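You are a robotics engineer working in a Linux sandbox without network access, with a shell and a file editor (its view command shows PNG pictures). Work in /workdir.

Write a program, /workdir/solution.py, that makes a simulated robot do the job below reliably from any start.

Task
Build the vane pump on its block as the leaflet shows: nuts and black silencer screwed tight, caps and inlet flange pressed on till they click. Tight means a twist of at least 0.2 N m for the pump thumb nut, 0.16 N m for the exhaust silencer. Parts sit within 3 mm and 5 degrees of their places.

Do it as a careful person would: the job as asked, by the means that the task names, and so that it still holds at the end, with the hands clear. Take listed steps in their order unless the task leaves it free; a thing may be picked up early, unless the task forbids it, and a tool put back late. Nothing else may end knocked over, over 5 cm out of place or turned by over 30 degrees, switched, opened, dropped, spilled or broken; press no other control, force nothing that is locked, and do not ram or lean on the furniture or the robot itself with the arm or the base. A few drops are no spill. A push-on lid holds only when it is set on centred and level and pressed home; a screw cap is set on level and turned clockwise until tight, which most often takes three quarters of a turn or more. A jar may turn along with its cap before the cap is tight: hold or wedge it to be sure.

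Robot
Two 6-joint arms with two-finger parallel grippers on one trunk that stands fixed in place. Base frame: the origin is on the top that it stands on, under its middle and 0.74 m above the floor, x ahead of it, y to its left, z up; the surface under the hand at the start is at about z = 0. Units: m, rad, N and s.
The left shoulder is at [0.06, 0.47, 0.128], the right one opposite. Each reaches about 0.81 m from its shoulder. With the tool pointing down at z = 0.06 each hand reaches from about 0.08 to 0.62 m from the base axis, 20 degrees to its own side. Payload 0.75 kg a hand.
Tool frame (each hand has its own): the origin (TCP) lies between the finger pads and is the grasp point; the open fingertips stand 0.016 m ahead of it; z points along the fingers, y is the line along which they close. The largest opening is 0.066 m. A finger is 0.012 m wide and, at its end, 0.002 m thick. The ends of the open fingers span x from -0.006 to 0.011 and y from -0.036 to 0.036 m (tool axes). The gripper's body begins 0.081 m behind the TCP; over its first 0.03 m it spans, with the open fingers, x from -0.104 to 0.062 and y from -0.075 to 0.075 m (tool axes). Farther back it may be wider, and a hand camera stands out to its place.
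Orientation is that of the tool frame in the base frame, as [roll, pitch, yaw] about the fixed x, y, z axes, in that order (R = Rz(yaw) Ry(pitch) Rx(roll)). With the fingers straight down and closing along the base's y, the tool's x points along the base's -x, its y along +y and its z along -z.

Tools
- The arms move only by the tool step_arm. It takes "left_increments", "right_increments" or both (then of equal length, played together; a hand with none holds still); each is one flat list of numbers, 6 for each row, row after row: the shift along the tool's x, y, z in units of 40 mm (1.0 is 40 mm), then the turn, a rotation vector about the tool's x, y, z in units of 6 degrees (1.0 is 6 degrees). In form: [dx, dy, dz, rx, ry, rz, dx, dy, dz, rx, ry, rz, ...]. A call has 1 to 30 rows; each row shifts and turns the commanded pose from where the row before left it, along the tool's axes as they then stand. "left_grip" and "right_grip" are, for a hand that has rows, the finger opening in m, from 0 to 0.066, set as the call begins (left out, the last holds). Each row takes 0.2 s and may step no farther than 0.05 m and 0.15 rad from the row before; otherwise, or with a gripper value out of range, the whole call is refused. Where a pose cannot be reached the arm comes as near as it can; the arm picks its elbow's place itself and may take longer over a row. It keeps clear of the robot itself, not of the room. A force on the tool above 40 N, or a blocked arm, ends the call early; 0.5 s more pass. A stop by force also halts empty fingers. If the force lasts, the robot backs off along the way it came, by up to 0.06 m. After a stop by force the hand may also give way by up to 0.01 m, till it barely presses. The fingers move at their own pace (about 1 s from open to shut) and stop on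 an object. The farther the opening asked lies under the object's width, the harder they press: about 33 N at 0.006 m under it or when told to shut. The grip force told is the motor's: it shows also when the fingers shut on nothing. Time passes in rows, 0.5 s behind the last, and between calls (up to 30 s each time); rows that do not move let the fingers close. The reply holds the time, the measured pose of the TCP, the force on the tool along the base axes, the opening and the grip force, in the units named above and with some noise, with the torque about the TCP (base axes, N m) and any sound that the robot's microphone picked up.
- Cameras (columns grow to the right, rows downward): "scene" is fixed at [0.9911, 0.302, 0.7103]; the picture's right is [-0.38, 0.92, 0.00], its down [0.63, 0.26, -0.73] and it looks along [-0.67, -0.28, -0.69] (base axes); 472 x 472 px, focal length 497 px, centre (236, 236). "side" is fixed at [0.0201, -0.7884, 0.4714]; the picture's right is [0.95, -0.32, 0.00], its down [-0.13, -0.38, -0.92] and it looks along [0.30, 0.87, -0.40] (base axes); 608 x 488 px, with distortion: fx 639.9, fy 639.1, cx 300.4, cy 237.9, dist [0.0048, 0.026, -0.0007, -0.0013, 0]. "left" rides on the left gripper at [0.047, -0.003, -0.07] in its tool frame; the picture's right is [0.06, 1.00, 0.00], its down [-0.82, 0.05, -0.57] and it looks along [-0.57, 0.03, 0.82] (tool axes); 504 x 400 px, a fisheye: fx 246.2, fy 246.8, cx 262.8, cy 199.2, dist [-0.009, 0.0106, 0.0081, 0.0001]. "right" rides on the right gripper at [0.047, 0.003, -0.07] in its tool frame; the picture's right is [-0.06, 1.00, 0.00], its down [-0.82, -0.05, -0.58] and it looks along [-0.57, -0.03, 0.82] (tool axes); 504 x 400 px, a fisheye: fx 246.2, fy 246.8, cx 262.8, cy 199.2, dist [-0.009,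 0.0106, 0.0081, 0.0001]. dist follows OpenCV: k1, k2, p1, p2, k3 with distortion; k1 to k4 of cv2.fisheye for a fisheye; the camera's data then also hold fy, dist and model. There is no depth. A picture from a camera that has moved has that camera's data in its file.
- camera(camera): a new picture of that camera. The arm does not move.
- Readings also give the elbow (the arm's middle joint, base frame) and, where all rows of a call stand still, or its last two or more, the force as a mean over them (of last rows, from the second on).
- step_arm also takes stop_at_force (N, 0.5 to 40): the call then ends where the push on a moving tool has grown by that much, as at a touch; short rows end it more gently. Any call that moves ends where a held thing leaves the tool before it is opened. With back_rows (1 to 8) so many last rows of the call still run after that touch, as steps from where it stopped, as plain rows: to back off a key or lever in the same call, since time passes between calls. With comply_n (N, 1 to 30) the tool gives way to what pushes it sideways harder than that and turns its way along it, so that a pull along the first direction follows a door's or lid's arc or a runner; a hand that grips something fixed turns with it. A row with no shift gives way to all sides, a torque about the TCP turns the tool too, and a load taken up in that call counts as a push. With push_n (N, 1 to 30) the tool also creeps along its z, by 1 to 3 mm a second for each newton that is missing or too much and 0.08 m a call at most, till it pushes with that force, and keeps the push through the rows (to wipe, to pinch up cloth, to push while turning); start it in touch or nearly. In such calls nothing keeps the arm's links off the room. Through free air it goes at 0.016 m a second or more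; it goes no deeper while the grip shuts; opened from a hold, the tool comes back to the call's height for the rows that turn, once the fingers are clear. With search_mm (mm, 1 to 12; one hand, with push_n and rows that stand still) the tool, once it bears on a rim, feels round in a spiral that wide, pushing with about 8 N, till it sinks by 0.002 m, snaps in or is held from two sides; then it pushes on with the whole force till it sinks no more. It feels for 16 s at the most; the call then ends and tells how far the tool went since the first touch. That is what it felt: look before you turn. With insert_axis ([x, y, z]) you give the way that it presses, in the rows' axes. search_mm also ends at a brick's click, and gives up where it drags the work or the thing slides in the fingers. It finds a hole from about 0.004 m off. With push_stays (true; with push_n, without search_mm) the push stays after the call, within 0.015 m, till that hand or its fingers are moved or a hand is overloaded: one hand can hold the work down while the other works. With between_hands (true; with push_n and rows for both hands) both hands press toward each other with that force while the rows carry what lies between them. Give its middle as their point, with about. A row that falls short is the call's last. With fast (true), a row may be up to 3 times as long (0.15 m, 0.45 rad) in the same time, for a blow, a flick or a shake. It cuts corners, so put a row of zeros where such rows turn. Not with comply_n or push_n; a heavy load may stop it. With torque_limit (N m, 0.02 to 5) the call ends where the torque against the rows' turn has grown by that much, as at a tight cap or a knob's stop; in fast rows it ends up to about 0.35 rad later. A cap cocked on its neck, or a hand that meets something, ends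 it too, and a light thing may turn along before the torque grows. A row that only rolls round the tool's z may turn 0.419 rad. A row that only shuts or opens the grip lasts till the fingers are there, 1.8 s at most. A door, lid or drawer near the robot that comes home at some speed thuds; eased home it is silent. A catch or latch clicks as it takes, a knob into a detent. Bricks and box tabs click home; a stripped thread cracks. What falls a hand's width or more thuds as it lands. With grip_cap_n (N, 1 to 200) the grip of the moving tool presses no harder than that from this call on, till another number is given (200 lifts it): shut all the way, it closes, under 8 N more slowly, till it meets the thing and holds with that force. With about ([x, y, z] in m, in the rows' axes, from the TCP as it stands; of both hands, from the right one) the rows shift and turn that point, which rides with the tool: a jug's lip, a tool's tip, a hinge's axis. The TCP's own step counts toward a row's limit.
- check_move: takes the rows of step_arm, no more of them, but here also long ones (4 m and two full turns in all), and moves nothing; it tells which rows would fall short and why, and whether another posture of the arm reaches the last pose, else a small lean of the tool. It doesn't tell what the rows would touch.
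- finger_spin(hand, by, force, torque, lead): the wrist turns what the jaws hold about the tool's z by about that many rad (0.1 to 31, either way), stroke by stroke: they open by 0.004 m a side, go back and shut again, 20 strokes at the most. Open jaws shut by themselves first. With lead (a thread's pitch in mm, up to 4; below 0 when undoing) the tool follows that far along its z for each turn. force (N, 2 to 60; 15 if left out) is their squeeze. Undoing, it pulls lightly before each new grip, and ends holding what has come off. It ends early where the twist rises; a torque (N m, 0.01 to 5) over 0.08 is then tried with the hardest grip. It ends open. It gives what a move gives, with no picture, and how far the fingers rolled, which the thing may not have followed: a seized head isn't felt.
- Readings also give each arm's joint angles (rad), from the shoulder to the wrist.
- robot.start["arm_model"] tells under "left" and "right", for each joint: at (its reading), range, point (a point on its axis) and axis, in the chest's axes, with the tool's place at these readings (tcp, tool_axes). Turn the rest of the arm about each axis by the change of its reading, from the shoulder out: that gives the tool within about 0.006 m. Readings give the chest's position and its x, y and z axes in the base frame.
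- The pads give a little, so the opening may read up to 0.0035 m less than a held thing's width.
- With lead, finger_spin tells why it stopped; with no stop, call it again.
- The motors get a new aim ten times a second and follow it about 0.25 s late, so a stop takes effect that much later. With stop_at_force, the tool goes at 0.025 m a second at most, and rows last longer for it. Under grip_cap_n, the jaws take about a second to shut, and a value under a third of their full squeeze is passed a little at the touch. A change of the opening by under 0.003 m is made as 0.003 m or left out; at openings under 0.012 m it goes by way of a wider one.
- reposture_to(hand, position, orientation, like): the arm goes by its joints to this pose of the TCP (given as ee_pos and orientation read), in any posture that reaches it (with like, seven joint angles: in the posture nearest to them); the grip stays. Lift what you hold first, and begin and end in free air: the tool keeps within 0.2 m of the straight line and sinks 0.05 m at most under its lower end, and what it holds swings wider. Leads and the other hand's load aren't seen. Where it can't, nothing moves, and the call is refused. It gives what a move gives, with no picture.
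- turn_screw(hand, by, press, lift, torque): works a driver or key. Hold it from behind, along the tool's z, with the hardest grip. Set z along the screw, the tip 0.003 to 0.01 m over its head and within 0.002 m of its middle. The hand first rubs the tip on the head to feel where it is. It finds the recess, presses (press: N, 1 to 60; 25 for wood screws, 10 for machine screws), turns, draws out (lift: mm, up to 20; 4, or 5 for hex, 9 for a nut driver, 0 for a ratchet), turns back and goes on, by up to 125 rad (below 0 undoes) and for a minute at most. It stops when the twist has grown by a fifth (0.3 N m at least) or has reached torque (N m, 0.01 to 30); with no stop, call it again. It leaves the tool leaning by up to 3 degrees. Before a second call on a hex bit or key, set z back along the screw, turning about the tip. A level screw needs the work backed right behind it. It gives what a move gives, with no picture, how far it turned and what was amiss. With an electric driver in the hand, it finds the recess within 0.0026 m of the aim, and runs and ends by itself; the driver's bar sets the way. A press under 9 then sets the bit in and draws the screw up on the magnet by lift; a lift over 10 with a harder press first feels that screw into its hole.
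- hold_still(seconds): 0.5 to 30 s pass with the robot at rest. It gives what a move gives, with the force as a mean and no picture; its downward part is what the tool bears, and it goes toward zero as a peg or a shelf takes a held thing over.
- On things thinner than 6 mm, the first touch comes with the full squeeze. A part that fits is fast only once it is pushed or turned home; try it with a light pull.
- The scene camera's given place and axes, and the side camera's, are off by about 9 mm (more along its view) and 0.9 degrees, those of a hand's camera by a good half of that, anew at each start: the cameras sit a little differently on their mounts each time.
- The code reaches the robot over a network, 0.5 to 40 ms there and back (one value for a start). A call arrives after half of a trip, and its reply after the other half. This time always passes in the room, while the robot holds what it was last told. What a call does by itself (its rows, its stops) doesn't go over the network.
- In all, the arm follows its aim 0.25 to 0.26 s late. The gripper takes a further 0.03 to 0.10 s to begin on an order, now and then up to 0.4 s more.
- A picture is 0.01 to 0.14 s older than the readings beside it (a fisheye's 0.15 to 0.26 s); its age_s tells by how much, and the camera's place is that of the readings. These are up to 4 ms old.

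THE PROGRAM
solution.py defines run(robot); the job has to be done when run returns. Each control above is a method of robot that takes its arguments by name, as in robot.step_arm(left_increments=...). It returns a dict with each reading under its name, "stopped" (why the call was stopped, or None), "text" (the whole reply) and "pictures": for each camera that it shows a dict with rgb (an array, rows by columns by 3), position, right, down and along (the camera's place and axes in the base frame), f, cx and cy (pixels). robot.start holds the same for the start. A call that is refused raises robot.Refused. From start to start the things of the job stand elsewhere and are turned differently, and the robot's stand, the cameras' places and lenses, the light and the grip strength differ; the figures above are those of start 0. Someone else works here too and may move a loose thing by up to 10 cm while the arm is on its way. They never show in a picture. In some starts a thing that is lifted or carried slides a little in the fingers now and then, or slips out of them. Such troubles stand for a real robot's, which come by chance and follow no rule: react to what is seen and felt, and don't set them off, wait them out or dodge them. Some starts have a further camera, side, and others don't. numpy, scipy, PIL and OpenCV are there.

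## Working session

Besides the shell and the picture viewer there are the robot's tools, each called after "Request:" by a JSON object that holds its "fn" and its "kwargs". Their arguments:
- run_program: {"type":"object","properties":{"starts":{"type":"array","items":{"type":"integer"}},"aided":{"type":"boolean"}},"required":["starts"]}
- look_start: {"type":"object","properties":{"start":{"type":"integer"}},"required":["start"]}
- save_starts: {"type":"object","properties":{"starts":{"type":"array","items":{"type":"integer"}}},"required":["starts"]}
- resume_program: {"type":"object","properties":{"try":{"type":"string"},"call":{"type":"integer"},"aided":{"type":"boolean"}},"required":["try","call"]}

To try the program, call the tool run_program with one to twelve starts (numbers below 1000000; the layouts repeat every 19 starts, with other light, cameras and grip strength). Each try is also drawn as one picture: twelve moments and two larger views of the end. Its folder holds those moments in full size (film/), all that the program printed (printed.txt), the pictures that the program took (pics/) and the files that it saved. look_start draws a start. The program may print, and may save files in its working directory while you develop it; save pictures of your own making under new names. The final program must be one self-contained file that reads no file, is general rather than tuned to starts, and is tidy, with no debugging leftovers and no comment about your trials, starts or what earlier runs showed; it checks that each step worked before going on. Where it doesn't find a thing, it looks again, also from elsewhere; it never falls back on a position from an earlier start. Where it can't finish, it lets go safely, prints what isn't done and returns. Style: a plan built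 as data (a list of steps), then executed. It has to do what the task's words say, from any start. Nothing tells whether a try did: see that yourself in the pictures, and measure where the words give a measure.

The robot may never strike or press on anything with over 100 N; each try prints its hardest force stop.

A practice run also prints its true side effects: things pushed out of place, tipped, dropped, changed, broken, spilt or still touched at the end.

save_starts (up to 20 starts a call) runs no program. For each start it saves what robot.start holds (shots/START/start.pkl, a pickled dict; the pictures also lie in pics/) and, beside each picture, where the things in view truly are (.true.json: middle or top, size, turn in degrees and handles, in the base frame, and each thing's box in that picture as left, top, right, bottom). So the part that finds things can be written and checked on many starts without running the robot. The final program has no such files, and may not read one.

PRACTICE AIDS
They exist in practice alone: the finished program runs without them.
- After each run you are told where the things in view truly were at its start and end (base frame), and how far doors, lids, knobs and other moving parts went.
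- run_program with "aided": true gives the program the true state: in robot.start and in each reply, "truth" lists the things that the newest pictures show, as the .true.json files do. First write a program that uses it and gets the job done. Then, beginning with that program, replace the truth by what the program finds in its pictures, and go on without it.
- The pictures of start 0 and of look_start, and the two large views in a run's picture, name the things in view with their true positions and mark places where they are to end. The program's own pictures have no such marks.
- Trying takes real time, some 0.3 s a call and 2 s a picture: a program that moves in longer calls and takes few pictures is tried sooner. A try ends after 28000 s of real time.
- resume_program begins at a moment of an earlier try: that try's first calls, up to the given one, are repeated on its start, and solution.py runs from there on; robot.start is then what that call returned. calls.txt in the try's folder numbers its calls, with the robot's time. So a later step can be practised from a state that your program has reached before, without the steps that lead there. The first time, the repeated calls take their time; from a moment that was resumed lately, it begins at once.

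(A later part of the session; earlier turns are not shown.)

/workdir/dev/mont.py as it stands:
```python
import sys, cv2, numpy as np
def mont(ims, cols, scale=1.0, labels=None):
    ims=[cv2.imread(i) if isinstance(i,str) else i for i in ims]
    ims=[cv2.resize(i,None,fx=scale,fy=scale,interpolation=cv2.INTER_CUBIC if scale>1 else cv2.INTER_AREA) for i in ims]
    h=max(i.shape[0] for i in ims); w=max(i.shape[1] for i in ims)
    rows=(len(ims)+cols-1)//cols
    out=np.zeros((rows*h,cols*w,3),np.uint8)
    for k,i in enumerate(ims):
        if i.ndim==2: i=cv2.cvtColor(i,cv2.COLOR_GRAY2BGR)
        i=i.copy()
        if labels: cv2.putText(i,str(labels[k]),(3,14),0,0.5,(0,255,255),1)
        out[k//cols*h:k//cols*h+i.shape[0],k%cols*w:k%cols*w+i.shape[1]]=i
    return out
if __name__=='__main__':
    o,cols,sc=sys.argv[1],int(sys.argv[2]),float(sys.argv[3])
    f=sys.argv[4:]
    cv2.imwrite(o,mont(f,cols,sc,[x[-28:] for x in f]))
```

```bash
cd /workdir; ls; ls dev src runs; cat src/a_geom.py; cat src/b_vision.py
```

```text
dev
pics
runs
shots
solution.py
src
start0
v
dev:
b1.py
b2.pkl
b2.py
b3.pkl
b3.py
b4.pkl
b4.py
blk.py
cam0.py
k1.py
kin.py
lib0.py
mont.py
p1.py
p2.py
show.py
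tools.py

runs:
002_start6
003_start0
004_start0
005_start5

src:
a_geom.py
b_vision.py
import numpy as np
import cv2
from scipy.spatial.transform import Rotation

MM = 0.001
DEG = np.pi / 180


# ---------------------------------------------------------------- poses (4 x 4 matrices)

def pose(position=(0, 0, 0), turn=(0, 0, 0)):
    """The pose with this position and rotation vector."""
    T = np.eye(4)
    T[:3, :3] = cv2.Rodrigues(np.array(turn, float))[0]
    T[:3, 3] = position
    return T


def shift(x=0.0, y=0.0, z=0.0):
    return pose((x, y, z))


def turn_x(angle):
    return pose(turn=(angle, 0, 0))


def turn_y(angle):
    return pose(turn=(0, angle, 0))


def turn_z(angle):
    return pose(turn=(0, 0, angle))


def inv(T):
    out = np.eye(4)
    out[:3, :3] = T[:3, :3].T
    out[:3, 3] = -T[:3, :3].T @ T[:3, 3]
    return out


def apply(T, points):
    return np.asarray(points, float) @ T[:3, :3].T + T[:3, 3]


def twist(T):
    """Position and rotation vector of a pose, as six numbers."""
    return np.r_[T[:3, 3], Rotation.from_matrix(T[:3, :3]).as_rotvec()]


def yaw_of(T):
    return np.arctan2(T[1, 0] - T[0, 1], T[0, 0] + T[1, 1])


def tilt_of(T):
    return np.arccos(np.clip(T[2, 2], -1, 1))


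def wrap(angle, period=2 * np.pi):
    return (angle + period / 2) % period - period / 2


def norm(v):
    return np.linalg.norm(v, axis=-1)


def unit(v):
    return v / (norm(v)[..., None] + 1e-12)


def turn_between(a, b):
    """The smallest rotation vector that takes direction a to direction b."""
    axis = np.cross(a, b)
    return unit(axis) * np.arctan2(norm(axis), np.dot(a, b))


# ---------------------------------------------------------------- shapes

def rounded(hx, hy, radii=0.0, at=(0, 0), step=1.5):
    """Points and outward normals round a rectangle with rounded corners (all in mm)."""
    radii = np.broadcast_to(radii, 4)
    signs = np.array([(1, 1), (-1, 1), (-1, -1), (1, -1)])
    centres = signs * ([hx, hy] - radii[:, None])
    rows = []
    for k in range(4):
        count = int(round(radii[k] * np.pi / 2 / min(step, 0.4 * radii[k] + 1e-9)))
        for a in (k + (np.arange(count) + 0.5) / max(count, 1)) * np.pi / 2:
            n = np.array([np.cos(a), np.sin(a)])
            rows.append(np.r_[centres[k] + radii[k] * n, n])
        n = np.array([np.cos((k + 1) * np.pi / 2), np.sin((k + 1) * np.pi / 2)])
        a, b = centres[k] + radii[k] * n, centres[(k + 1) % 4] + radii[(k + 1) % 4] * n
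        count = int(round(norm(b - a) / step))
        rows += [np.r_[a + (b - a) * (i + 0.5) / count, n] for i in range(count)]
    return (np.array(rows) + [*at, 0, 0]) * [MM, MM, 1, 1]


def circle(radius, at=(0, 0), step=1.5):
    return rounded(radius, radius, radius, at, step)


def flatted(radius, half_x, at=(0, 0)):
    """A circle with two flats at x = +-half_x (mm)."""
    rows = circle(radius, step=0.8)
    flat = np.abs(rows[:, 0]) > half_x * MM
    side = np.sign(rows[flat, 0])
    rows[flat, 0], rows[flat, 2], rows[flat, 3] = side * half_x * MM, side, 0
    return rows + [at[0] * MM, at[1] * MM, 0, 0]


class Prism:
    """A convex outline drawn up from z0 to z1 (mm). `edges` names those that show in a
    picture: t(op rim), b(ottom rim), s(ides' silhouette); h makes it a hole's mouth."""
    DIRECTIONS = np.array([(np.cos(a), np.sin(a)) for a in np.arange(24) * np.pi / 12])

    def __init__(self, outline, z0, z1, edges="tbs", weight=1.0):
        self.outline, self.z0, self.z1 = outline, z0 * MM, z1 * MM
        self.edges, self.weight = edges, weight
        self.support = (outline[:, :2] @ self.DIRECTIONS.T).max(0)
        self.solid = "h" not in edges and z1 > z0
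        self.levels = np.linspace(self.z0, self.z1, max(int((z1 - z0) / 1.5), 1) + 2)[1:-1]

    def lines(self, eye):
        """Runs of edge points, each with its tangents, that face an eye at this place."""
        xy, n = self.outline[:, :2], self.outline[:, 2:]
        facing = ((eye[:2] - xy) * n).sum(1)
        tangents = np.c_[-n[:, 1], n[:, 0], np.zeros(len(n))]
        runs = []
        for name, z, open_to_eye in (("t", self.z1, eye[2] > self.z1), ("b", self.z0, eye[2] < self.z0)):
            if name in self.edges:
                seen = np.full(len(xy), open_to_eye) | ((facing > 0) & self.solid)
                runs.append((np.c_[xy, np.full(len(xy), z)], tangents, seen))
        if "s" in self.edges:
            for i in (np.argmax(np.roll(facing, 1) * (facing <= 0) > 0), np.argmax(np.roll(facing, 1) * (facing > 0) < 0)):
                corner = self.corner(i, facing)
                count = len(self.levels)
                runs.append((np.c_[np.tile(corner, (count, 1)), self.levels], np.tile([0., 0, 1], (count, 1)),
                             np.full(count, facing.max() > 0)))
        return runs

    def corner(self, i, facing):
        """Where the outline turns away from the eye, between its points i - 1 and i."""
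        a, b = self.outline[i - 1], self.outline[i]
        if a[2:] @ b[2:] < 0.7:
            return np.linalg.solve([a[2:], b[2:]], [a[:2] @ a[2:], b[:2] @ b[2:]])
        share = np.clip(facing[i - 1] / (facing[i - 1] - facing[i] + 1e-12), 0, 1)
        return a[:2] + (b[:2] - a[:2]) * share

    def planes(self):
        normals = np.r_[np.c_[self.DIRECTIONS, np.zeros(24)], [[0, 0, 1], [0, 0, -1]]]
        return normals, np.r_[self.support, self.z1, -self.z0]


def hidden(planes, eye, points, margin):
    """Which points a convex body (normals, offsets), grown by the margin, hides from the eye."""
    normals, offsets = planes
    room = offsets + margin - normals @ eye
    pace = (points - eye) @ normals.T
    at = room / np.where(np.abs(pace) < 1e-12, 1e-12, pace)
    enter = np.where(pace < 0, at, 0).max(1)
    leave = np.where(pace >= 0, at, 1).min(1)
    return enter < np.minimum(leave, 1)


def moved(planes, T):
    normals = planes[0] @ T[:3, :3].T
    return normals, planes[1] + normals @ T[:3, 3]


def bodies(shape, T):
    """The convex bodies of a shape (a list of prisms) that stands at T."""
    return [moved(prism.planes(), T) for prism in shape if prism.solid]


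def visible_edges(shape, eye, run_length=4):
    """Edge points of a shape with tangents, the number of the short piece each belongs to,
    weights, and whether the shape itself leaves them in view."""
    columns, pieces = [], 0
    for index, prism in enumerate(shape):
        for points, tangents, seen in prism.lines(eye):
            piece = np.arange(len(points)) * max(len(points) // run_length, 1) // len(points)
            columns.append((points, tangents, pieces + piece, np.full(len(points), prism.weight), seen,
                            np.full(len(points), index)))
            pieces += piece[-1] + 1
    points, tangents, piece, weight, seen, owner = (np.concatenate(c) for c in zip(*columns))
    for index, prism in enumerate(shape):
        if prism.solid:
            others = np.flatnonzero(seen & (owner != index))
            seen[others] = ~hidden(prism.planes(), eye, points[others], -0.25 * MM)
    return points, tangents, piece, weight, seen


# ---------------------------------------------------------------- pictures

class View:
    """A fisheye picture, the camera's pose, and the convex bodies that stand in its way."""

    def __init__(self, picture, T):
        self.rgb, self.T = picture["rgb"], T
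        self.focal = np.array([picture["f"], picture["fy"]], float)
        self.centre = np.array([picture["cx"], picture["cy"]], float)
        self.dist = np.array(picture["dist"], float)
        self.image = cv2.GaussianBlur(self.rgb.astype(np.float32), (0, 0), 0.6)
        self.screens = []

    def bend(self, angle):
        a2, k = angle * angle, self.dist
        return 1 + a2 * (k[0] + a2 * (k[1] + a2 * (k[2] + a2 * k[3])))

    def project(self, points):
        local = (points - self.T[:3, 3]) @ self.T[:3, :3]
        radius = np.hypot(local[..., 0], local[..., 1]) + 1e-12
        angle = np.arctan2(radius, local[..., 2])
        return local[..., :2] * (angle * self.bend(angle) / radius)[..., None] * self.focal + self.centre

    def rays(self, pixels):
        flat = (np.asarray(pixels, float) - self.centre) / self.focal
        radius = norm(flat) + 1e-12
        angle = radius
        for _ in range(6):
            angle = radius / self.bend(angle)
        local = np.concatenate([flat * (np.sin(angle) / radius)[..., None], np.cos(angle)[..., None]], -1)
        return local @ self.T[:3, :3].T

    def on_level(self, pixels, z):
        """Where the rays through these pixels meet the level z."""
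        rays = self.rays(pixels)
        return self.T[:3, 3] + rays * ((z - self.T[2, 3]) / np.minimum(rays[..., 2], -1e-6))[..., None]

    def inside(self, pixels, border=5):
        rows, columns = self.rgb.shape[:2]
        return ((pixels > border).all(-1) & (pixels < [columns - border, rows - border]).all(-1)
                & (norm(pixels - self.centre) < 1.03 * self.focal[0]))

    def sees(self, points, margin=1.5 * MM):
        seen = self.inside(self.project(points))
        for screen in self.screens:
            seen[seen] = ~hidden(screen, self.T[:3, 3], points[seen], margin)
        return seen

    def sample(self, pixels, image=None):
        pixels = pixels.astype(np.float32)
        return cv2.remap(self.image if image is None else image, pixels[..., 0], pixels[..., 1],
                         cv2.INTER_CUBIC, borderMode=cv2.BORDER_REPLICATE)


class Edges:
    """How strong an edge the picture has across each visible piece of a shape's edges,
    at offsets of up to `reach` pixels from where the pose T puts them."""
    STEP = 0.5
    FAINT = 0.02

    def __init__(self, view, shape, T, reach):
        points, tangents, piece, weight, seen = visible_edges(shape, apply(inv(T), view.T[:3, 3]))
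        self.share = 0.0
        self.offsets = np.arange(-reach, reach + 0.01, self.STEP)
        facing = seen.sum()
        seen[seen] = view.sees(apply(T, points[seen]))
        seen &= np.bincount(piece, seen)[piece] >= np.minimum(np.bincount(piece)[piece], 3)
        self.index = np.flatnonzero(seen)
        self.count = 0
        if not seen.any():
            return
        self.share = seen.sum() / facing
        points, tangents = points[seen], tangents[seen]
        _, first, size = np.unique(piece[seen], return_index=True, return_counts=True)
        self.count, self.first, self.size = len(first), first, size
        self.pixels = view.project(apply(T, points))
        along = view.project(apply(T, points + 0.5 * MM * tangents)) - self.pixels
        self.normals = unit(np.c_[along[:, 1], -along[:, 0]])
        length = np.add.reduceat(norm(along) * 3, first)
        self.weight = weight[seen][first] * np.minimum(length / 6, 1)
        steps = np.r_[self.offsets[0] - self.STEP, self.offsets, self.offsets[-1] + self.STEP]
        profile = self.mean(view.sample(self.pixels[:, None] + self.normals[:, None] * steps[:, None]))
        self.slope = (profile[:, 2:] - profile[:, :-2]) / (2 * self.STEP) / (profile.mean((1, 2), keepdims=True) + 30)
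        grey = self.slope.mean(-1)
        self.strength = np.sqrt(grey ** 2 + 2 * ((self.slope - grey[..., None]) ** 2).mean(-1))
        nudges = np.eye(6) * 1e-5
        rates = [((view.project(apply(T, points + d[:3] + np.cross(d[3:], points))) - self.pixels)
                  * self.normals).sum(1) / 1e-5 for d in nudges]
        self.rates = self.mean(np.array(rates).T)

    def mean(self, values):
        return np.add.reduceat(values, self.first) / self.size.reshape(-1, *[1] * (values.ndim - 1))

    def peaks(self, keep=3):
        """Offsets and credit (0 to 1) of the strongest edges across each piece."""
        s = self.strength
        left, mid, right = s[:, :-2], s[:, 1:-1], s[:, 2:]
        height = np.where((mid >= left) & (mid > right), mid, 0)
        place = self.offsets[1:-1] + self.STEP * 0.5 * (right - left) / np.maximum(2 * mid - left - right, 1e-9)
        best = np.argsort(-height, 1)[:, :keep]
        height, place = np.take_along_axis(height, best, 1), np.take_along_axis(place, best, 1)
        credit = height ** 2 / (height ** 2 + self.FAINT ** 2) * np.sqrt(height / (height[:, :1] + 1e-9))
        return np.where(height > 0, place, 0), credit


class Fit:
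    """A fitted pose, the share of the visible edges that the picture bears out (score),
    their weight in all (support), the share of edges in view, and the pose's covariance."""

    def __init__(self, T, score=0.0, support=0.0, share=0.0, covariance=None):
        self.T, self.score, self.support, self.share, self.covariance = T, score, support, share, covariance


def fit_shape(views, shape, guess, spread, reaches=(6, 3, 2), start=None):
    """Move a shape from the guessed pose onto the edges in the views. `spread` tells how far
    off the guess may be: six standard deviations along and about the shape's axes, or a covariance."""
    spread = np.asarray(spread, float)
    prior = np.diag(spread ** -2.0) if spread.ndim == 1 else np.linalg.inv(spread)
    T = guess if start is None else start
    for reach in reaches:
        found = [e for e in (Edges(view, shape, T, reach + 1) for view in views) if e.count]
        if not found:
            return Fit(T)
        rates = np.concatenate([e.rates for e in found])
        weight = np.concatenate([e.weight for e in found])
        place, credit = (np.concatenate(c) for c in zip(*(e.peaks() for e in found)))
        away, move = twist(inv(guess) @ T), np.zeros(6)
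        for width in np.geomspace(0.6 * reach, max(0.2 * reach, 0.5), 8):
            match = credit * np.exp(-0.5 * ((place - (rates @ move)[:, None]) / width) ** 2)
            belief = weight[:, None] * match * credit / (match.sum(1, keepdims=True) + 0.1) / (0.4 + width) ** 2
            information = (rates.T * belief.sum(1)) @ rates + prior
            move = np.linalg.solve(information, rates.T @ (belief * place).sum(1) - prior @ away)
        T = T @ pose(move[:3], move[3:])
    agree = (credit * np.exp(-0.5 * ((place - (rates @ move)[:, None]) / 0.6) ** 2)).max(1)
    return Fit(T, (weight * agree).sum() / weight.sum(), (weight * agree).sum(),
               max(e.share for e in found), np.linalg.inv(information))
```

```bash
cd /workdir; cat dev/lib0.py; cat dev/tools.py; cat dev/b4.py; cat dev/k1.py; cat dev/show.py; cat solution.py
```

```text
import numpy as np, pickle, os, time
from scipy.spatial.transform import Rotation as Rot
np.set_printoptions(precision=4,suppress=True,linewidth=170)
DOWN=np.diag([-1.,1,-1])
IDX=[0,1,3,4,5,6]
def rpy(o): return Rot.from_euler('xyz',o).as_matrix()
def Rz(a): c,s=np.cos(a),np.sin(a); return np.array([[c,-s,0],[s,c,0],[0,0,1]])
def Ry(a): c,s=np.cos(a),np.sin(a); return np.array([[c,0,s],[0,1,0],[-s,0,c]])
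def Rx(a): c,s=np.cos(a),np.sin(a); return np.array([[1,0,0],[0,c,-s],[0,s,c]])
def ori(yaw=0,pitch=0,roll=0):
    "pitch>0: fingers lean forward (away from camera side)"
    return Rz(np.radians(yaw))@Ry(-np.radians(pitch))@Rx(np.radians(roll))@DOWN
LO=np.array([-3.05,-1.81,0.035,-3.05,-1.83,-3.05]); HI=np.array([3.05,1.22,3.1,3.05,2.199,3.05])
def fk(side,q):
    s=-1 if side=='left' else 1
    R=Rz(s*q[0])@Ry(q[1]); p=np.array([0.06,-s*0.47,0.128])+R@[0.05955,0,0.3]
    R=R@Ry(q[2]); p=p+R@[0,0,0.3]
    R=R@Rz(s*q[3])@Ry(q[4])@Rz(s*q[5])
    return p+R@[0,0,0.1998],R
def ik(side,p,R):
    s=-1 if side=='left' else 1
    w=np.array(p)-R[:,2]*0.1998-[0.06,-s*0.47,0.128]
    az=np.arctan2(w[1],w[0]); r=np.hypot(w[0],w[1]); d=np.hypot(r,w[2])
    a=np.hypot(0.05955,0.3); b=0.3; off=np.arctan2(0.05955,0.3)
    c=(d*d-a*a-b*b)/(2*a*b)
    if abs(c)>1: return None
    e=np.arccos(c); q1=np.arctan2(r,w[2])-np.arctan2(b*np.sin(e),a+b*np.cos(e))-off; q2=e+off
    M=(Rz(az)@Ry(q1+q2)).T@R
    q4=np.arccos(np.clip(M[2,2],-1,1)); q3=np.arctan2(M[1,2],M[0,2]); q5=np.arctan2(M[2,1],-M[2,0])
    return np.array([s*az,q1,q2,s*q3,q4,s*q5])
def ok(side,p,R):
    q=ik(side,p,R); return q is not None and (q>LO+0.03).all() and (q<HI-0.03).all() and q[2]>0.35
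LOG=[]
class Arm:
    def __init__(s,robot,side):
        s.r=robot; s.side=side; s.last=robot.start
        s.p,s.R=s.pose()
    def pose(s,rep=None):
        rep=rep or s.last
        return np.array(rep[s.side+'_ee_pos']),rpy(rep[s.side+'_orientation'])
    def rows(s,p,R,step=0.03,turn=0.12):
        sg=-1 if s.side=='left' else 1
        q0=ik(s.side,s.p,s.R); q1=ik(s.side,p,R)
        ax=np.cross(s.R[:,2],R[:,2]); ang=np.arctan2(np.linalg.norm(ax),s.R[:,2]@R[:,2]); ax=ax/(np.linalg.norm(ax)+1e-12)*ang
        def at(t):
            pt=s.p+(p-s.p)*t; Rt=Rot.from_rotvec(ax*t).as_matrix()@s.R
            q=ik(s.side,pt,Rt)
            return pt,Rt@Rz(sg*(q0[5]+(q1[5]-q0[5])*t-q[5]))
        n=1
        while True:
            W=[at(i/n) for i in range(n+1)]
            out=[np.r_[a[1].T@(b[0]-a[0]),Rot.from_matrix(a[1].T@b[1]).as_rotvec()] for a,b in zip(W,W[1:])]
            if n>=abs(q1[5]-q0[5])/2 and max(np.linalg.norm(o[:3]) for o in out)<=step and max(np.linalg.norm(o[3:]) for o in out)<=turn: break
            n+=1
        return [list(o[:3]/0.04)+list(o[3:]/np.radians(6)) for o in out]
    def go(s,p,R=None,grip=None,step=0.03,turn=0.12,still=0,quiet=False,**kw):
        p=np.array(p,float); R=s.R if R is None else R
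        if not ok(s.side,p,R): print('unreachable',s.side,p,ik(s.side,p,R)); return None
        rows=s.rows(p,R,step,turn)+[[0]*6]*still
        for i in range(0,len(rows),30):
            a={s.side+'_increments':[float(x) for r in rows[i:i+30] for x in r]}
            if grip is not None: a[s.side+'_grip']=grip
            s.last=s.r.step_arm(**a,**kw)
        s.p,s.R=p,R
        pm,Rm=s.pose()
        LOG.append(('go',s.side,p,R,{k:v for k,v in s.last.items() if k not in('truth','pictures')}))
        qm=ik(s.side,pm,Rm)
        if not quiet: print(s.side,'cmd',np.round(p,4),'err',np.round((pm-p)*1000,1),'dq mrad',np.round((qm-ik(s.side,p,R))*1000,1) if qm is not None else None,'F',s.last[s.side+'_ft_force'],s.last['stopped'] or '')
        if s.last['stopped']: s.p,s.R=pm,Rm
        return s.last
    def snap(s,tag='',cam=None):
        cam=cam or s.side
        r=s.r.camera(camera=cam)
        LOG.append(('pic',cam,tag,r['pictures'][cam],{k:v for k,v in s.last.items() if k not in('truth','pictures')},r.get('truth')))
        return r['pictures'][cam]
def dump(name='log.pkl'):
    pickle.dump(LOG,open(name,'wb'))
import pickle,sys,glob
sys.path.insert(0,'/workdir/dev')
from mont import mont
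np.set_printoptions(precision=3,suppress=True,linewidth=170)
def given(pic):
    T=np.eye(4); T[:3,:3]=Rotation.from_matrix(np.array([pic['right'],pic['down'],pic['along']]).T).as_matrix(); T[:3,3]=pic['position']; return T
def readT(r,s):
    T=np.eye(4); T[:3,:3]=Rotation.from_euler('xyz',r[s+'_orientation']).as_matrix(); T[:3,3]=r[s+'_ee_pos']; return T
def overlay(view,items,scale=3,crop=None,pad=15):
    im=cv2.resize(view.rgb[:,:,::-1],None,fx=scale,fy=scale,interpolation=cv2.INTER_CUBIC); allp=[]
    for k,(shape,T) in enumerate(items):
        pts,tg,piece,w,seen=visible_edges(shape,apply(inv(T),view.T[:3,3]))
        P=apply(T,pts[seen]); P=P[view.sees(P)]
        uv=view.project(P); allp.append(uv)
        for u in (uv+0.5)*scale-0.5: cv2.circle(im,(int(u[0]*16),int(u[1]*16)),10,[(0,0,255),(0,255,0),(255,0,255),(255,255,0)][k%4],-1,cv2.LINE_AA,4)
    if crop=='auto':
        a=np.concatenate(allp)
        if len(a)==0: return im
        lo=np.maximum(a.min(0)-pad,0).astype(int); hi=(a.max(0)+pad).astype(int); crop=(*lo,*hi)
    if crop: im=im[crop[1]*scale:crop[3]*scale,crop[0]*scale:crop[2]*scale]
    return im
def pics(run): return [l for l in pickle.load(open(f'/workdir/runs/{run}/log.pkl','rb')) if l[0]=='pic']
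class DView(View):
    "offline view: fingers masked by darkness"
    def __init__(s,pic,T):
        super().__init__(pic,T)
        d=(cv2.GaussianBlur(s.rgb.max(2),(0,0),1)<0.45*np.percentile(s.rgb.max(2),70)).astype(np.uint8)
        d=cv2.morphologyEx(d,cv2.MORPH_OPEN,np.ones((5,5),np.uint8))
        n,lab,st,_=cv2.connectedComponentsWithStats(d)
        big=np.isin(lab,[i for i in range(1,n) if st[i,4]>7000]).astype(np.uint8)
        s.mask=cv2.dilate(big,np.ones((11,11),np.uint8))
    def sees(s,pts,margin=1.5*MM):
        ok=super().sees(pts,margin); uv=s.project(pts[ok]).astype(int); ok[ok]=s.mask[uv[:,1],uv[:,0]]==0
        return ok
def bundle(make,d,keys,views,Ts,spread,reaches=(4,3,2,2,2),dprior=3.0,guess=None):
    d=dict(d); Ts=list(Ts); nk=len(keys); guess=guess or list(Ts)
    for reach in reaches:
        shape=make(d); alts=[make({**d,k:d[k]+1e-4}) for k in keys]
        data=[]
        for v,T in zip(views,Ts):
            e=Edges(v,shape,T,reach+1); eye=apply(inv(T),v.T[:3,3])
            if not e.count: data.append(None); continue
            cols=[]
            for a in alts:
                pts=np.concatenate([r[0] for pr in a for r in pr.lines(eye)])
                n0=sum(len(r[0]) for pr in shape for r in pr.lines(eye)) if not cols else n0
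                if len(pts)!=n0: cols.append(np.zeros(len(e.index))); continue
                cols.append(np.clip(((v.project(apply(T,pts[e.index]))-e.pixels)*e.normals).sum(1)/1e-4,-20,20))
            data.append((np.c_[e.mean(np.array(cols).T),e.rates],e.weight,*e.peaks()))
        x=np.zeros(nk+6*len(views))
        for width in np.geomspace(0.6*reach,max(0.2*reach,0.5),8):
            H=np.diag(np.r_[np.full(nk,dprior**-2.),np.tile(np.array(spread)**-2.,len(views))]); b=np.zeros(len(x)); rs=[]
            for i,D in enumerate(data):
                if D is None: continue
                J,w,place,credit=D; ix=np.r_[:nk,nk+6*i:nk+6*i+6]
                b[ix[nk:]]-=twist(inv(guess[i])@Ts[i])*np.array(spread)**-2.
                r=place-(J@x[ix])[:,None]; m=credit*np.exp(-0.5*(r/width)**2)
                bel=w[:,None]*m*credit/(m.sum(1,keepdims=True)+0.1)/(0.4+width)**2
                H[np.ix_(ix,ix)]+=(J.T*bel.sum(1))@J; b[ix]+=J.T@(bel*place).sum(1); rs.append((m.max(1)*w).sum()/w.sum())
            x=np.linalg.solve(H,b)
        for k,dx in zip(keys,x): d[k]+=dx
        Ts=[T@pose(x[nk+6*i:][:3],x[nk+6*i+3:][:3]) for i,T in enumerate(Ts)]
    sd=np.sqrt(np.diag(np.linalg.inv(H)))[:nk]
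    print(' '.join(f'{k}={d[k]:.2f}({s:.2f})' for k,s in zip(keys,sd))); print('scores',np.round(rs,2))
    return d,Ts
def multistart(v,shape,T0,spread,n=12,rng=np.random.default_rng(0),reaches=(10,6,3,2)):
    fs=[]
    for k in range(n):
        w=rng.normal(size=6)*np.array(spread)*0.6*(k>0)
        fs.append(fit_shape([v],shape,T0,spread,reaches,start=T0@pose(w[:3],w[3:])))
    return max(fs,key=lambda f:f.support)
exec(open('/workdir/dev/blk.py').read())
Ts,meta,d=pickle.load(open('dev/b3.pkl','rb'))
PP={r:pics(r) for r in set(m[0] for m in meta)}
V=[DView(PP[r][i][3],given(PP[r][i][3])) for r,i in meta]
sel=[k for k,(r,i) in enumerate(meta) if PP[r][i][2]!='tri' or i==11]
def block(d):
    g=type('D',(),d)
    S=[Prism(rounded(g.bhx,g.bhy,0,step=2.5),0,g.bz,'t'),Prism(rounded(g.hx,g.hy,4,step=2.5),g.bz,g.hz,'t'),Prism(rounded(g.hbx,g.hby,4,step=2.5),g.bz,g.bz+1,'b'),
       Prism(rounded(g.phx,g.phy,[g.R1,g.R1,g.R2,g.R2],(g.px,0),step=2),g.hz,g.pz,'t')]
    for s in (1,-1): S+=[Prism(circle(g.sr,(g.px,s*42)),g.pz,g.tz,'s'),Prism(circle(g.tr,(g.px,s*42)),g.tz,g.sz,'ts')]
    S.append(Prism(flatted(g.shr,g.shf,(g.px,6)),g.pz,g.shz,'bs')); S.append(Prism(flatted(g.shr2,g.shf2,(g.px,6)),g.shz,g.shz2,'t'))
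    for y,r,z in ((g.qy,g.inr,g.inz),(0,g.gr,g.gz),(-g.qy,g.outr,g.outz)):
        S+=[Prism(circle(g.qr,(g.qx,y)),g.hz,g.qz,'t'),Prism(circle(r,(g.qx,y)),g.qz,z,'tbs')]
    S.append(Prism(rounded(g.rhx,g.rhy,0,(g.rx,0),step=2.5),0,g.rz,'t'))
    for y,z in ((54,33),(18,33),(-18,23),(-54,23)): S.append(Prism(rounded(g.vw,g.vt,0,(g.rx,y)),g.rz,z,'ts'))
    return S
d.update(hbx=65.5,hby=74.5,rz=9.1,shr2=4.8,shf2=2.9,shz2=118.1,shz=116,tz=103,bz=4.05)
keys=[k for k in d if k not in ('tz','vt','vw','lift','ir2','bx','by','bolz','py','sy','shy','vx','sx','shx')]
sp=[.02]*3+[.1]*3
d,T2=bundle(block,d,keys,[V[k] for k in sel],[Ts[k] for k in sel],sp,reaches=(3,3,2,2,2))
F=[multistart(v,block(d),T,[.004]*3+[.02]*3,n=4,reaches=(5,3,2,2)) for v,T in zip(V,Ts)]
F=[fit_shape([v],block(d),f.T,[.02]*3+[.1]*3,(2,2)) for v,f in zip(V,F)]
pickle.dump(([f.T for f in F],meta,d,[f.covariance for f in F]),open('dev/b4.pkl','wb'))
for (r,i),f in zip(meta,F):
    if i%3==0: print(r,i,round(f.score,2),twist(f.T)*[1000,1000,1000,57,57,57],np.sqrt(np.diag(f.covariance))*[1000,1000,1000,57,57,57])
exec(open('/workdir/dev/blk.py').read())
import lib0
from scipy.optimize import least_squares
Ts,meta,d,C=pickle.load(open('dev/b4.pkl','rb'))
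logs={r:pickle.load(open(f'runs/{r}/log.pkl','rb')) for r in set(m[0] for m in meta)}
MOUNT={'left':pose([.047,-.003,-.0692],[-0.4900,-0.4622,1.4605]),'right':pose([.0475,.003,-.0705],[-0.4688,-0.4988,1.5755])}
def FK(side,q):
    T=np.eye(4); T[:3,3],T[:3,:3]=lib0.fk(side,q); return T
for run,side,c in (('005_start5','left',(0.14,0)),('005_start5','right',(0.14,0)),('004_start0','left',(0.24,0.05))):
    data=[]; k=0
    for l in logs[run]:
        if l[0]!='pic': last=l; continue
        if (run,k) in meta and l[1]==side:
            j=meta.index((run,k)); Tr=readT(l[4],side); q=lib0.ik(side,Tr[:3,3],Tr[:3,:3]); qc=lib0.ik(side,last[2],last[3])
            data.append((q,inv(given(l[3]))@Ts[j],qc,l[2]))
        k+=1
    B=shift(c[0]-d['rx']*MM,c[1],0)
    def res(x,mode,show=False):
        r=[]
        for q,CB,qc,tag in data:
            qq=q+x[:6]
            W=pose(x[12:15],x[15:18]) if mode>=2 else np.eye(4)
            e=twist(inv(W@FK(side,qq)@MOUNT[side]@pose(x[6:9],x[9:12])@CB@shift(0.03,0,0.08))@B@shift(0.03,0,0.08))
            if show: print(tag,e*[1000,1000,1000,57,57,57],(qc-q)*1000)
            r+=list(e/[.0005,.0005,.0005,.004,.004,.002])
        return np.r_[r,x[:6]/0.05,x[6:9]/0.005,x[9:12]/0.01,x[12:15]/0.02,x[15:18]/.05]
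    for mode in (1,2):
        s=least_squares(res,np.zeros(18),args=(mode,),loss='soft_l1')
        print(run,side,mode,'rms',np.sqrt(np.mean(s.fun[:-18].reshape(-1,6)**2,0))*[.5,.5,.5,.23,.23,.11],'\n dq deg',s.x[:6]*57.3,'mount',s.x[6:9]*1000,s.x[9:12]*57.3,'W',s.x[12:15]*1000,s.x[15:]*57.3)
    if side=='left' and run[2]=='5': res(s.x,2,True)
import cv2,sys,pickle
sys.path.insert(0,'/workdir/dev')
from mont import mont
run,sel,cols,sc=sys.argv[1],sys.argv[2],int(sys.argv[3]),float(sys.argv[4])
P=[l for l in pickle.load(open(f'/workdir/runs/{run}/log.pkl','rb')) if l[0]=='pic']
idx=eval(f'list(range(len(P)))[{sel}]') if ':' in sel else eval(f'[{sel}]')
crop=eval(sys.argv[5]) if len(sys.argv)>5 else None
ims=[P[i][3]['rgb'][:,:,::-1] for i in idx]
if crop: ims=[i[crop[1]:crop[3],crop[0]:crop[2]] for i in ims]
cv2.imwrite('/workdir/v/a.png',mont([i.copy() for i in ims],cols,sc,[f'{i} {P[i][2]}' for i in idx]))
print(len(P))
exec(open('/workdir/dev/lib0.py').read())
def view(A,target,yaw,pitch,dist,zmin,tag):
    R=ori(yaw,pitch)
    d=R@np.array([-0.3,0,0.954])
    p=np.array(target)-d*dist-R@[0.047,0,-0.07]
    if p[2]<zmin: print('too low',tag,p); return
    if A.go(p,R,still=2,quiet=True): A.snap(tag)
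def run(robot):
    t0=time.time()
    L=Arm(robot,'left'); Rr=Arm(robot,'right')
    for A,p in ((L,[0.25,0.25,0.25]),(Rr,[0.25,-0.25,0.25])):
        r=robot.reposture_to(hand=A.side,position=p,orientation=[np.pi,0,np.pi]); A.last=r; A.p=np.array(p); A.R=ori(0)
        print(r['text'])
    c=[0.255,0.0,0.04]
    for A,sg in ((L,1),(Rr,-1)):
        A.go([0.25,0.03*sg,0.2])
        for yaw,pitch,dist in [(0,0,0.21),(0,-17,0.22),(0,-30,0.22),(-45,-30,0.22),(-45,10,0.22),(-45,30,0.26),(-90,20,0.24),(-90,0,0.2),(-90,-17,0.2),(-135,0,0.22),(-170,0,0.23),(-170,15,0.25),(-90,-17,0.28),(0,-10,0.28),(45,0,0.23),(90,-17,0.22),(90,10,0.24),(0,20,0.25)]:
            view(A,c,sg*yaw,pitch,dist,0.15,f'block {yaw} {pitch}')
        if sg==1:
            A.go([0.26,0.02,0.17],ori(-60))
            q0=ik(A.side,A.p,A.R)
            for k,d in enumerate(list(range(0,40,4))+list(range(40,-40,-4))+list(range(-40,41,4))):
                p,R=fk(A.side,q0+d*0.001*np.array([0.6,1,-1,1,1,1]))
                A.go(p,R,quiet=True); LOG[-1]=('tri',)+LOG[-1][1:]
                if k%3==1: A.snap('tri')
        A.go([0.25,0.25*sg,0.25],ori(0))
    print(time.time()-t0)
    def part(A,name,c,yaws,z0=0.06,dist=0.135):
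        A.go([A.p[0],A.p[1],0.17],quiet=True)
        A.go([c[0],c[1],0.17],ori(yaws[0]),quiet=True)
        for yaw in yaws:
            for pitch in (-17,35):
                view(A,c,yaw,pitch,dist+(0.03 if pitch>0 else 0),z0,name)
    part(L,'dividing plate',[0.383,0.378,0.007],[0])
    part(L,'inlet flange',[0.168,0.130,0.02],[-70])
    part(L,'tall stator',[0.082,0.266,0.025],[-60])
    part(L,'rack',[0.14,0.01,0.025],[-90],dist=0.145)
    L.go([0.25,0.25,0.25],ori(0))
    part(Rr,'silencer',[0.411,-0.167,0.016],[30,80])
    part(Rr,'ballast',[0.316,-0.148,0.01],[50])
    part(Rr,'short stator',[0.159,-0.24,0.015],[40])
    print(time.time()-t0)
    dump()
```

View /workdir/start0/pics/000_scene.png

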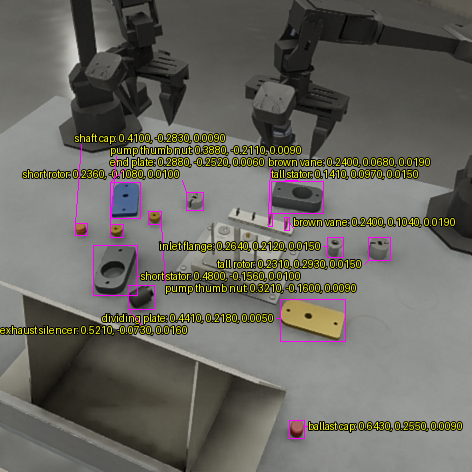

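```bash
cd /workdir; python3 dev/show.py 005_start5 0:6 3 1.0; cat dev/p2.py; cat dev/p1.py | head -60; python3 -c "
import pickle
print(pickle.load(open('dev/b4.pkl','rb'))[2])"; cat shots/0/pics/000_scene.true.json | head -c 3500
```

```text
55
exec(open('/workdir/dev/p1.py').read().split("if __name__")[0])
def rotor(d):
    g=type('D',(),d)
    S=[Prism(circle(18),0,g.h,'tbs'),Prism(flatted(g.hr,g.hf),0,g.h,'th')]
    for s in (1,-1):
        o=rounded((24-g.si)/2,g.sw,0,(s*(24+g.si)/2,0),step=1); o=o[np.abs(o[:,0])<0.0176]
        S.append(Prism(o,0,g.h,'th'))
    return S
def nut(d):
    g=type('D',(),d)
    return [Prism(circle(g.r),g.z,g.zt,'tbs'),Prism(circle(g.r0),0,g.z,'bs'),Prism(circle(g.hr),0,18,'th')]
def cap(d):
    g=type('D',(),d)
    return [Prism(circle(g.r),0,g.z,'tbs'),Prism(circle(g.r1),g.z,g.h,'t')]
def flange(d):
    g=type('D',(),d)
    return [Prism(circle(15),g.z,30,'tbs'),Prism(circle(g.r0),0,g.z,'bs'),Prism(circle(g.hr),0,30,'th')]
def sil(d):
    g=type('D',(),d)
    return [Prism(circle(16),g.z0,g.z1,'tbs'),Prism(circle(g.r0),0,g.z0,'bs'),Prism(circle(g.r1),g.z1,40,'t')]
ims=[]
sp=[.012,.012,.008,.03,.03,.06]
ims+=run(rotor,dict(h=20,hr=6.3,hf=4.2,si=6.6,sw=2.3),['hr','hf','si','sw'],A[23:25],(0.236,-0.108),-94+90,sp)
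ims+=run(nut,dict(r=13,z=7.1,zt=18,r0=8,hr=3.3),['z','r0','hr'],A[25:27],(0.321,-0.16),0,sp)
ims+=run(cap,dict(r=11,z=15.2,h=17,r1=9.5),['z','r1'],A[27:29],(0.41,-0.283),0,sp)
ims+=run(cap,dict(r=10,z=16.5,h=18,r1=8.5),['z','r1'],B[51:53],(0.316,-0.148),0,sp)
ims+=run(flange,dict(z=27.1,r0=10,hr=8),['z','r0','hr'],B[41:43],(0.168,0.13),0,sp)
V=[DView(l[3],given(l[3])) for l in B[47:51]]
d=dict(z0=8.1,z1=37,r0=10,r1=13)
T0=shift(0.411,-0.167,0.016)@turn_z(81*DEG)@turn_y(-90*DEG)@shift(z=-0.02)
Ts=[multistart(v,sil(d),T0,[.008,.012,.012,.05,.05,.05],n=40,reaches=(16,10,6,3,2)).T for v in V]
d,Ts=bundle(sil,d,list(d),V,Ts,[.02]*3+[.1]*3,reaches=(6,4,3,3,2,2))
ims+=[overlay(v,[(sil(d),T)],scale=3,crop='auto') for v,T in zip(V,Ts)]
cv2.imwrite('v/a.png',mont(ims,5,1.2))
exec(open('/workdir/dev/blk.py').read())
from scipy.optimize import least_squares
A=pics('004_start0'); B=pics('005_start5')
# part frame: origin at the bottom centre, +y towards the round end
def plate(d):
    g=type('D',(),d)
    return [Prism(rounded(28,54,[g.R1,g.R1,g.R2,g.R2]),0,g.h,'tbs'),Prism(circle(g.hr,(0,g.y1)),0,g.h,'th'),Prism(circle(g.hr,(0,g.y2)),0,g.h,'th'),Prism(circle(g.cr,(g.cx,g.cy)),0,g.h,'th')]
def run(make,d,keys,L,c,yaw,sp=[.012,.012,.008,.05,.05,.06],n=40):
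    V=[DView(l[3],given(l[3])) for l in L]
    Ts=[multistart(v,make(d),shift(*c,0)@turn_z(yaw*DEG),sp,n=n,reaches=(16,10,6,3,2)).T for v in V]
    d,Ts=bundle(make,d,keys,V,Ts,[.02]*3+[.1]*3,reaches=(6,4,3,3,2,2))
    return [overlay(v,[(make(d),T)],scale=3,crop='auto') for v,T in zip(V,Ts)]
if __name__=='__main__':
    ims=[]
    k=['R1','R2','hr','y1','y2','cr','cx','cy']
    ims+=run(plate,dict(R1=20.1,R2=5.1,hr=3.3,y1=42,y2=-42,cr=6.5,cx=0,cy=6,h=12),k,A[21:23],(0.288,-0.252),28+90)
    ims+=run(plate,dict(R1=20.1,R2=5.1,hr=3.3,y1=42,y2=-42,cr=6.5,cx=0,cy=6,h=10),k,B[39:41],(0.383,0.378),-37+90)
    ims+=run(plate,dict(R1=20.1,R2=5.1,hr=3.3,y1=42,y2=-42,cr=21,cx=0,cy=9,h=30),k,B[43:45],(0.082,0.266),26+90)
    ims+=run(plate,dict(R1=20.1,R2=5.1,hr=3.3,y1=42,y2=-42,cr=21,cx=0,cy=9,h=20),k,B[53:55],(0.159,-0.24),39+90)
    cv2.imwrite('v/a.png',mont(ims,3))
{'bhx': np.float64(70.5175278646527), 'bhy': np.float64(100.72157249629603), 'bz': np.float64(5.335329680318385), 'hx': np.float64(64.95899408344506), 'hy': np.float64(73.74862800912946), 'hz': np.float64(25.688978917495156), 'hbx': np.float64(63.57568436848652), 'hby': np.float64(72.81174533021789), 'px': np.float64(29.15894213912359), 'phx': np.float64(28.746278971451083), 'phy': np.float64(54.89131590246469), 'pz': np.float64(33.523228267047905), 'py': np.float64(-0.10438380500879443), 'sy': np.float64(42.276766669782944), 'sr': np.float64(2.896270433364788), 'sz': np.float64(112.81124364711862), 'tr': np.float64(2.1373034878735946), 'tz': 103, 'shy': np.float64(5.943753657311181), 'shr': np.float64(5.884040916957885), 'shf': np.float64(3.8916823836591417), 'shz': np.float64(116.00970027291248), 'qx': np.float64(-43.01830449048766), 'qy': np.float64(51.10279137514317), 'qr': np.float64(11.988390857750513), 'qz':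 np.float64(32.08327986661075), 'inr': np.float64(5.969325640037747), 'inz': np.float64(42.26770429976328), 'gr': np.float64(3.477551716780628), 'gz': np.float64(42.279828561924575), 'outr': np.float64(3.727292206657992), 'outz': np.float64(38.09641393628846), 'rx': np.float64(-120.892299770398), 'rhx': np.float64(14.153068712392752), 'rhy': np.float64(70.03702511243439), 'rz': np.float64(10.05888337767674), 'R1': np.float64(20.58813916308449), 'R2': np.float64(7.229280521640339), 'vx': np.float64(-121.62835351157108), 'vt': 2, 'vw': 6.5, 'lift': 0, 'sx': np.float64(29.548490675592962), 'shx': np.float64(29.515018344723924), 'ir2': 4.5, 'bx': 63, 'by': 85, 'bolz': 8, 'shr2': np.float64(3.958302285360907), 'shf2': np.float64(2.720714733373647), 'shz2': np.float64(118.77943792681857)}
{"time_s": 0.0, "things": [{"name": "tall rotor", "centre": [0.231, 0.293, 0.015], "size": [0.036, 0.036, 0.03], "yaw": -158.0, "tilt": 0, "foot_top_z": [0.0, 0.03], "box": [368, 237, 390, 260]}, {"name": "tall stator", "centre": [0.141, 0.097, 0.015], "size": [0.108, 0.056, 0.03], "yaw": -82.0, "tilt": 0, "foot_top_z": [0.0, 0.03], "box": [271, 181, 323, 213]}, {"name": "dividing plate", "centre": [0.441, 0.218, 0.005], "size": [0.108, 0.056, 0.01], "yaw": 93.0, "tilt": 0, "foot_top_z": [0.0, 0.01], "box": [280, 299, 345, 341]}, {"name": "short rotor", "centre": [0.236, -0.108, 0.01], "size": [0.036, 0.036, 0.02], "yaw": -94.0, "tilt": 0, "foot_top_z": [0.0, 0.02], "box": [186, 192, 203, 210]}, {"name": "short stator", "centre": [0.48, -0.156, 0.01], "size": [0.108, 0.056, 0.02], "yaw": -164.0, "tilt": 0, "foot_top_z": [0.0, 0.02], "box": [93, 245, 137, 295]}, {"name": "end plate", "centre": [0.288, -0.252, 0.006], "size": [0.108, 0.056, 0.012], "yaw": 28.0, "tilt": 0, "foot_top_z": [0.0, 0.012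], "box": [110, 182, 140, 218]}, {"name": "brown vane", "centre": [0.24, 0.104, 0.019], "size": [0.004, 0.013, 0.029], "yaw": -90.0, "tilt": 0, "foot_top_z": [0.004, 0.033], "box": [284, 217, 289, 230]}, {"name": "brown vane", "centre": [0.24, 0.068, 0.019], "size": [0.004, 0.013, 0.029], "yaw": -90.0, "tilt": 0, "foot_top_z": [0.004, 0.033], "box": [268, 213, 272, 226]}, {"name": "black vane", "centre": [0.24, 0.032, 0.014], "size": [0.004, 0.013, 0.019], "yaw": -90.0, "tilt": 0, "foot_top_z": [0.004, 0.023]}, {"name": "black vane", "centre": [0.24, -0.004, 0.014], "size": [0.004, 0.013, 0.019], "yaw": -90.0, "tilt": 0, "foot_top_z": [0.004, 0.023]}, {"name": "pump thumb nut", "centre": [0.388, -0.211, 0.009], "size": [0.026, 0.026, 0.018], "yaw": -166.0, "tilt": 0, "foot_top_z": [0.0, 0.018], "box": [110, 224, 123, 237]}, {"name": "pump thumb nut", "centre": [0.321, -0.16, 0.009], "size": [0.026, 0.026, 0.018], "yaw": -79.0, "tilt": 0, "foot_top_z": [0.0, 0.018], "box": [148, 211, 161, 224]}, {"name": "shaft cap", "centre": [0.41, -0.283, 0.009], "size": [0.022, 0.022, 0.017], "yaw": -96.0, "tilt": 0, "foot_top_z": [0.0, 0.017], "box": [75, 223, 87, 235]}, {"name": "inlet flange", "centre": [0.264, 0.212, 0.015], "size": [0.03, 0.03, 0.03], "yaw": 2.0, "tilt": 0, "foot_top_z": [0.0, 0.03], "box": [327, 237, 343, 257]}, {"name": "ballast cap", "centre": [0.643, 0.255, 0.009], "size": [0.02, 0.02, 0.018], "yaw": 42.0, "tilt": 0, "foot_top_z": [0.0, 0.018], "box": [289, 420, 304, 438]}, {"name": "exhaust silencer", "centre": [0.521, -0.073, 0.016], "size": [0.032, 0.032, 0.04], "yaw": 153.0, "tilt": 90, "foot_top_z": [0.0, 0.032], "box": [128, 285, 154, 309]}]}
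```

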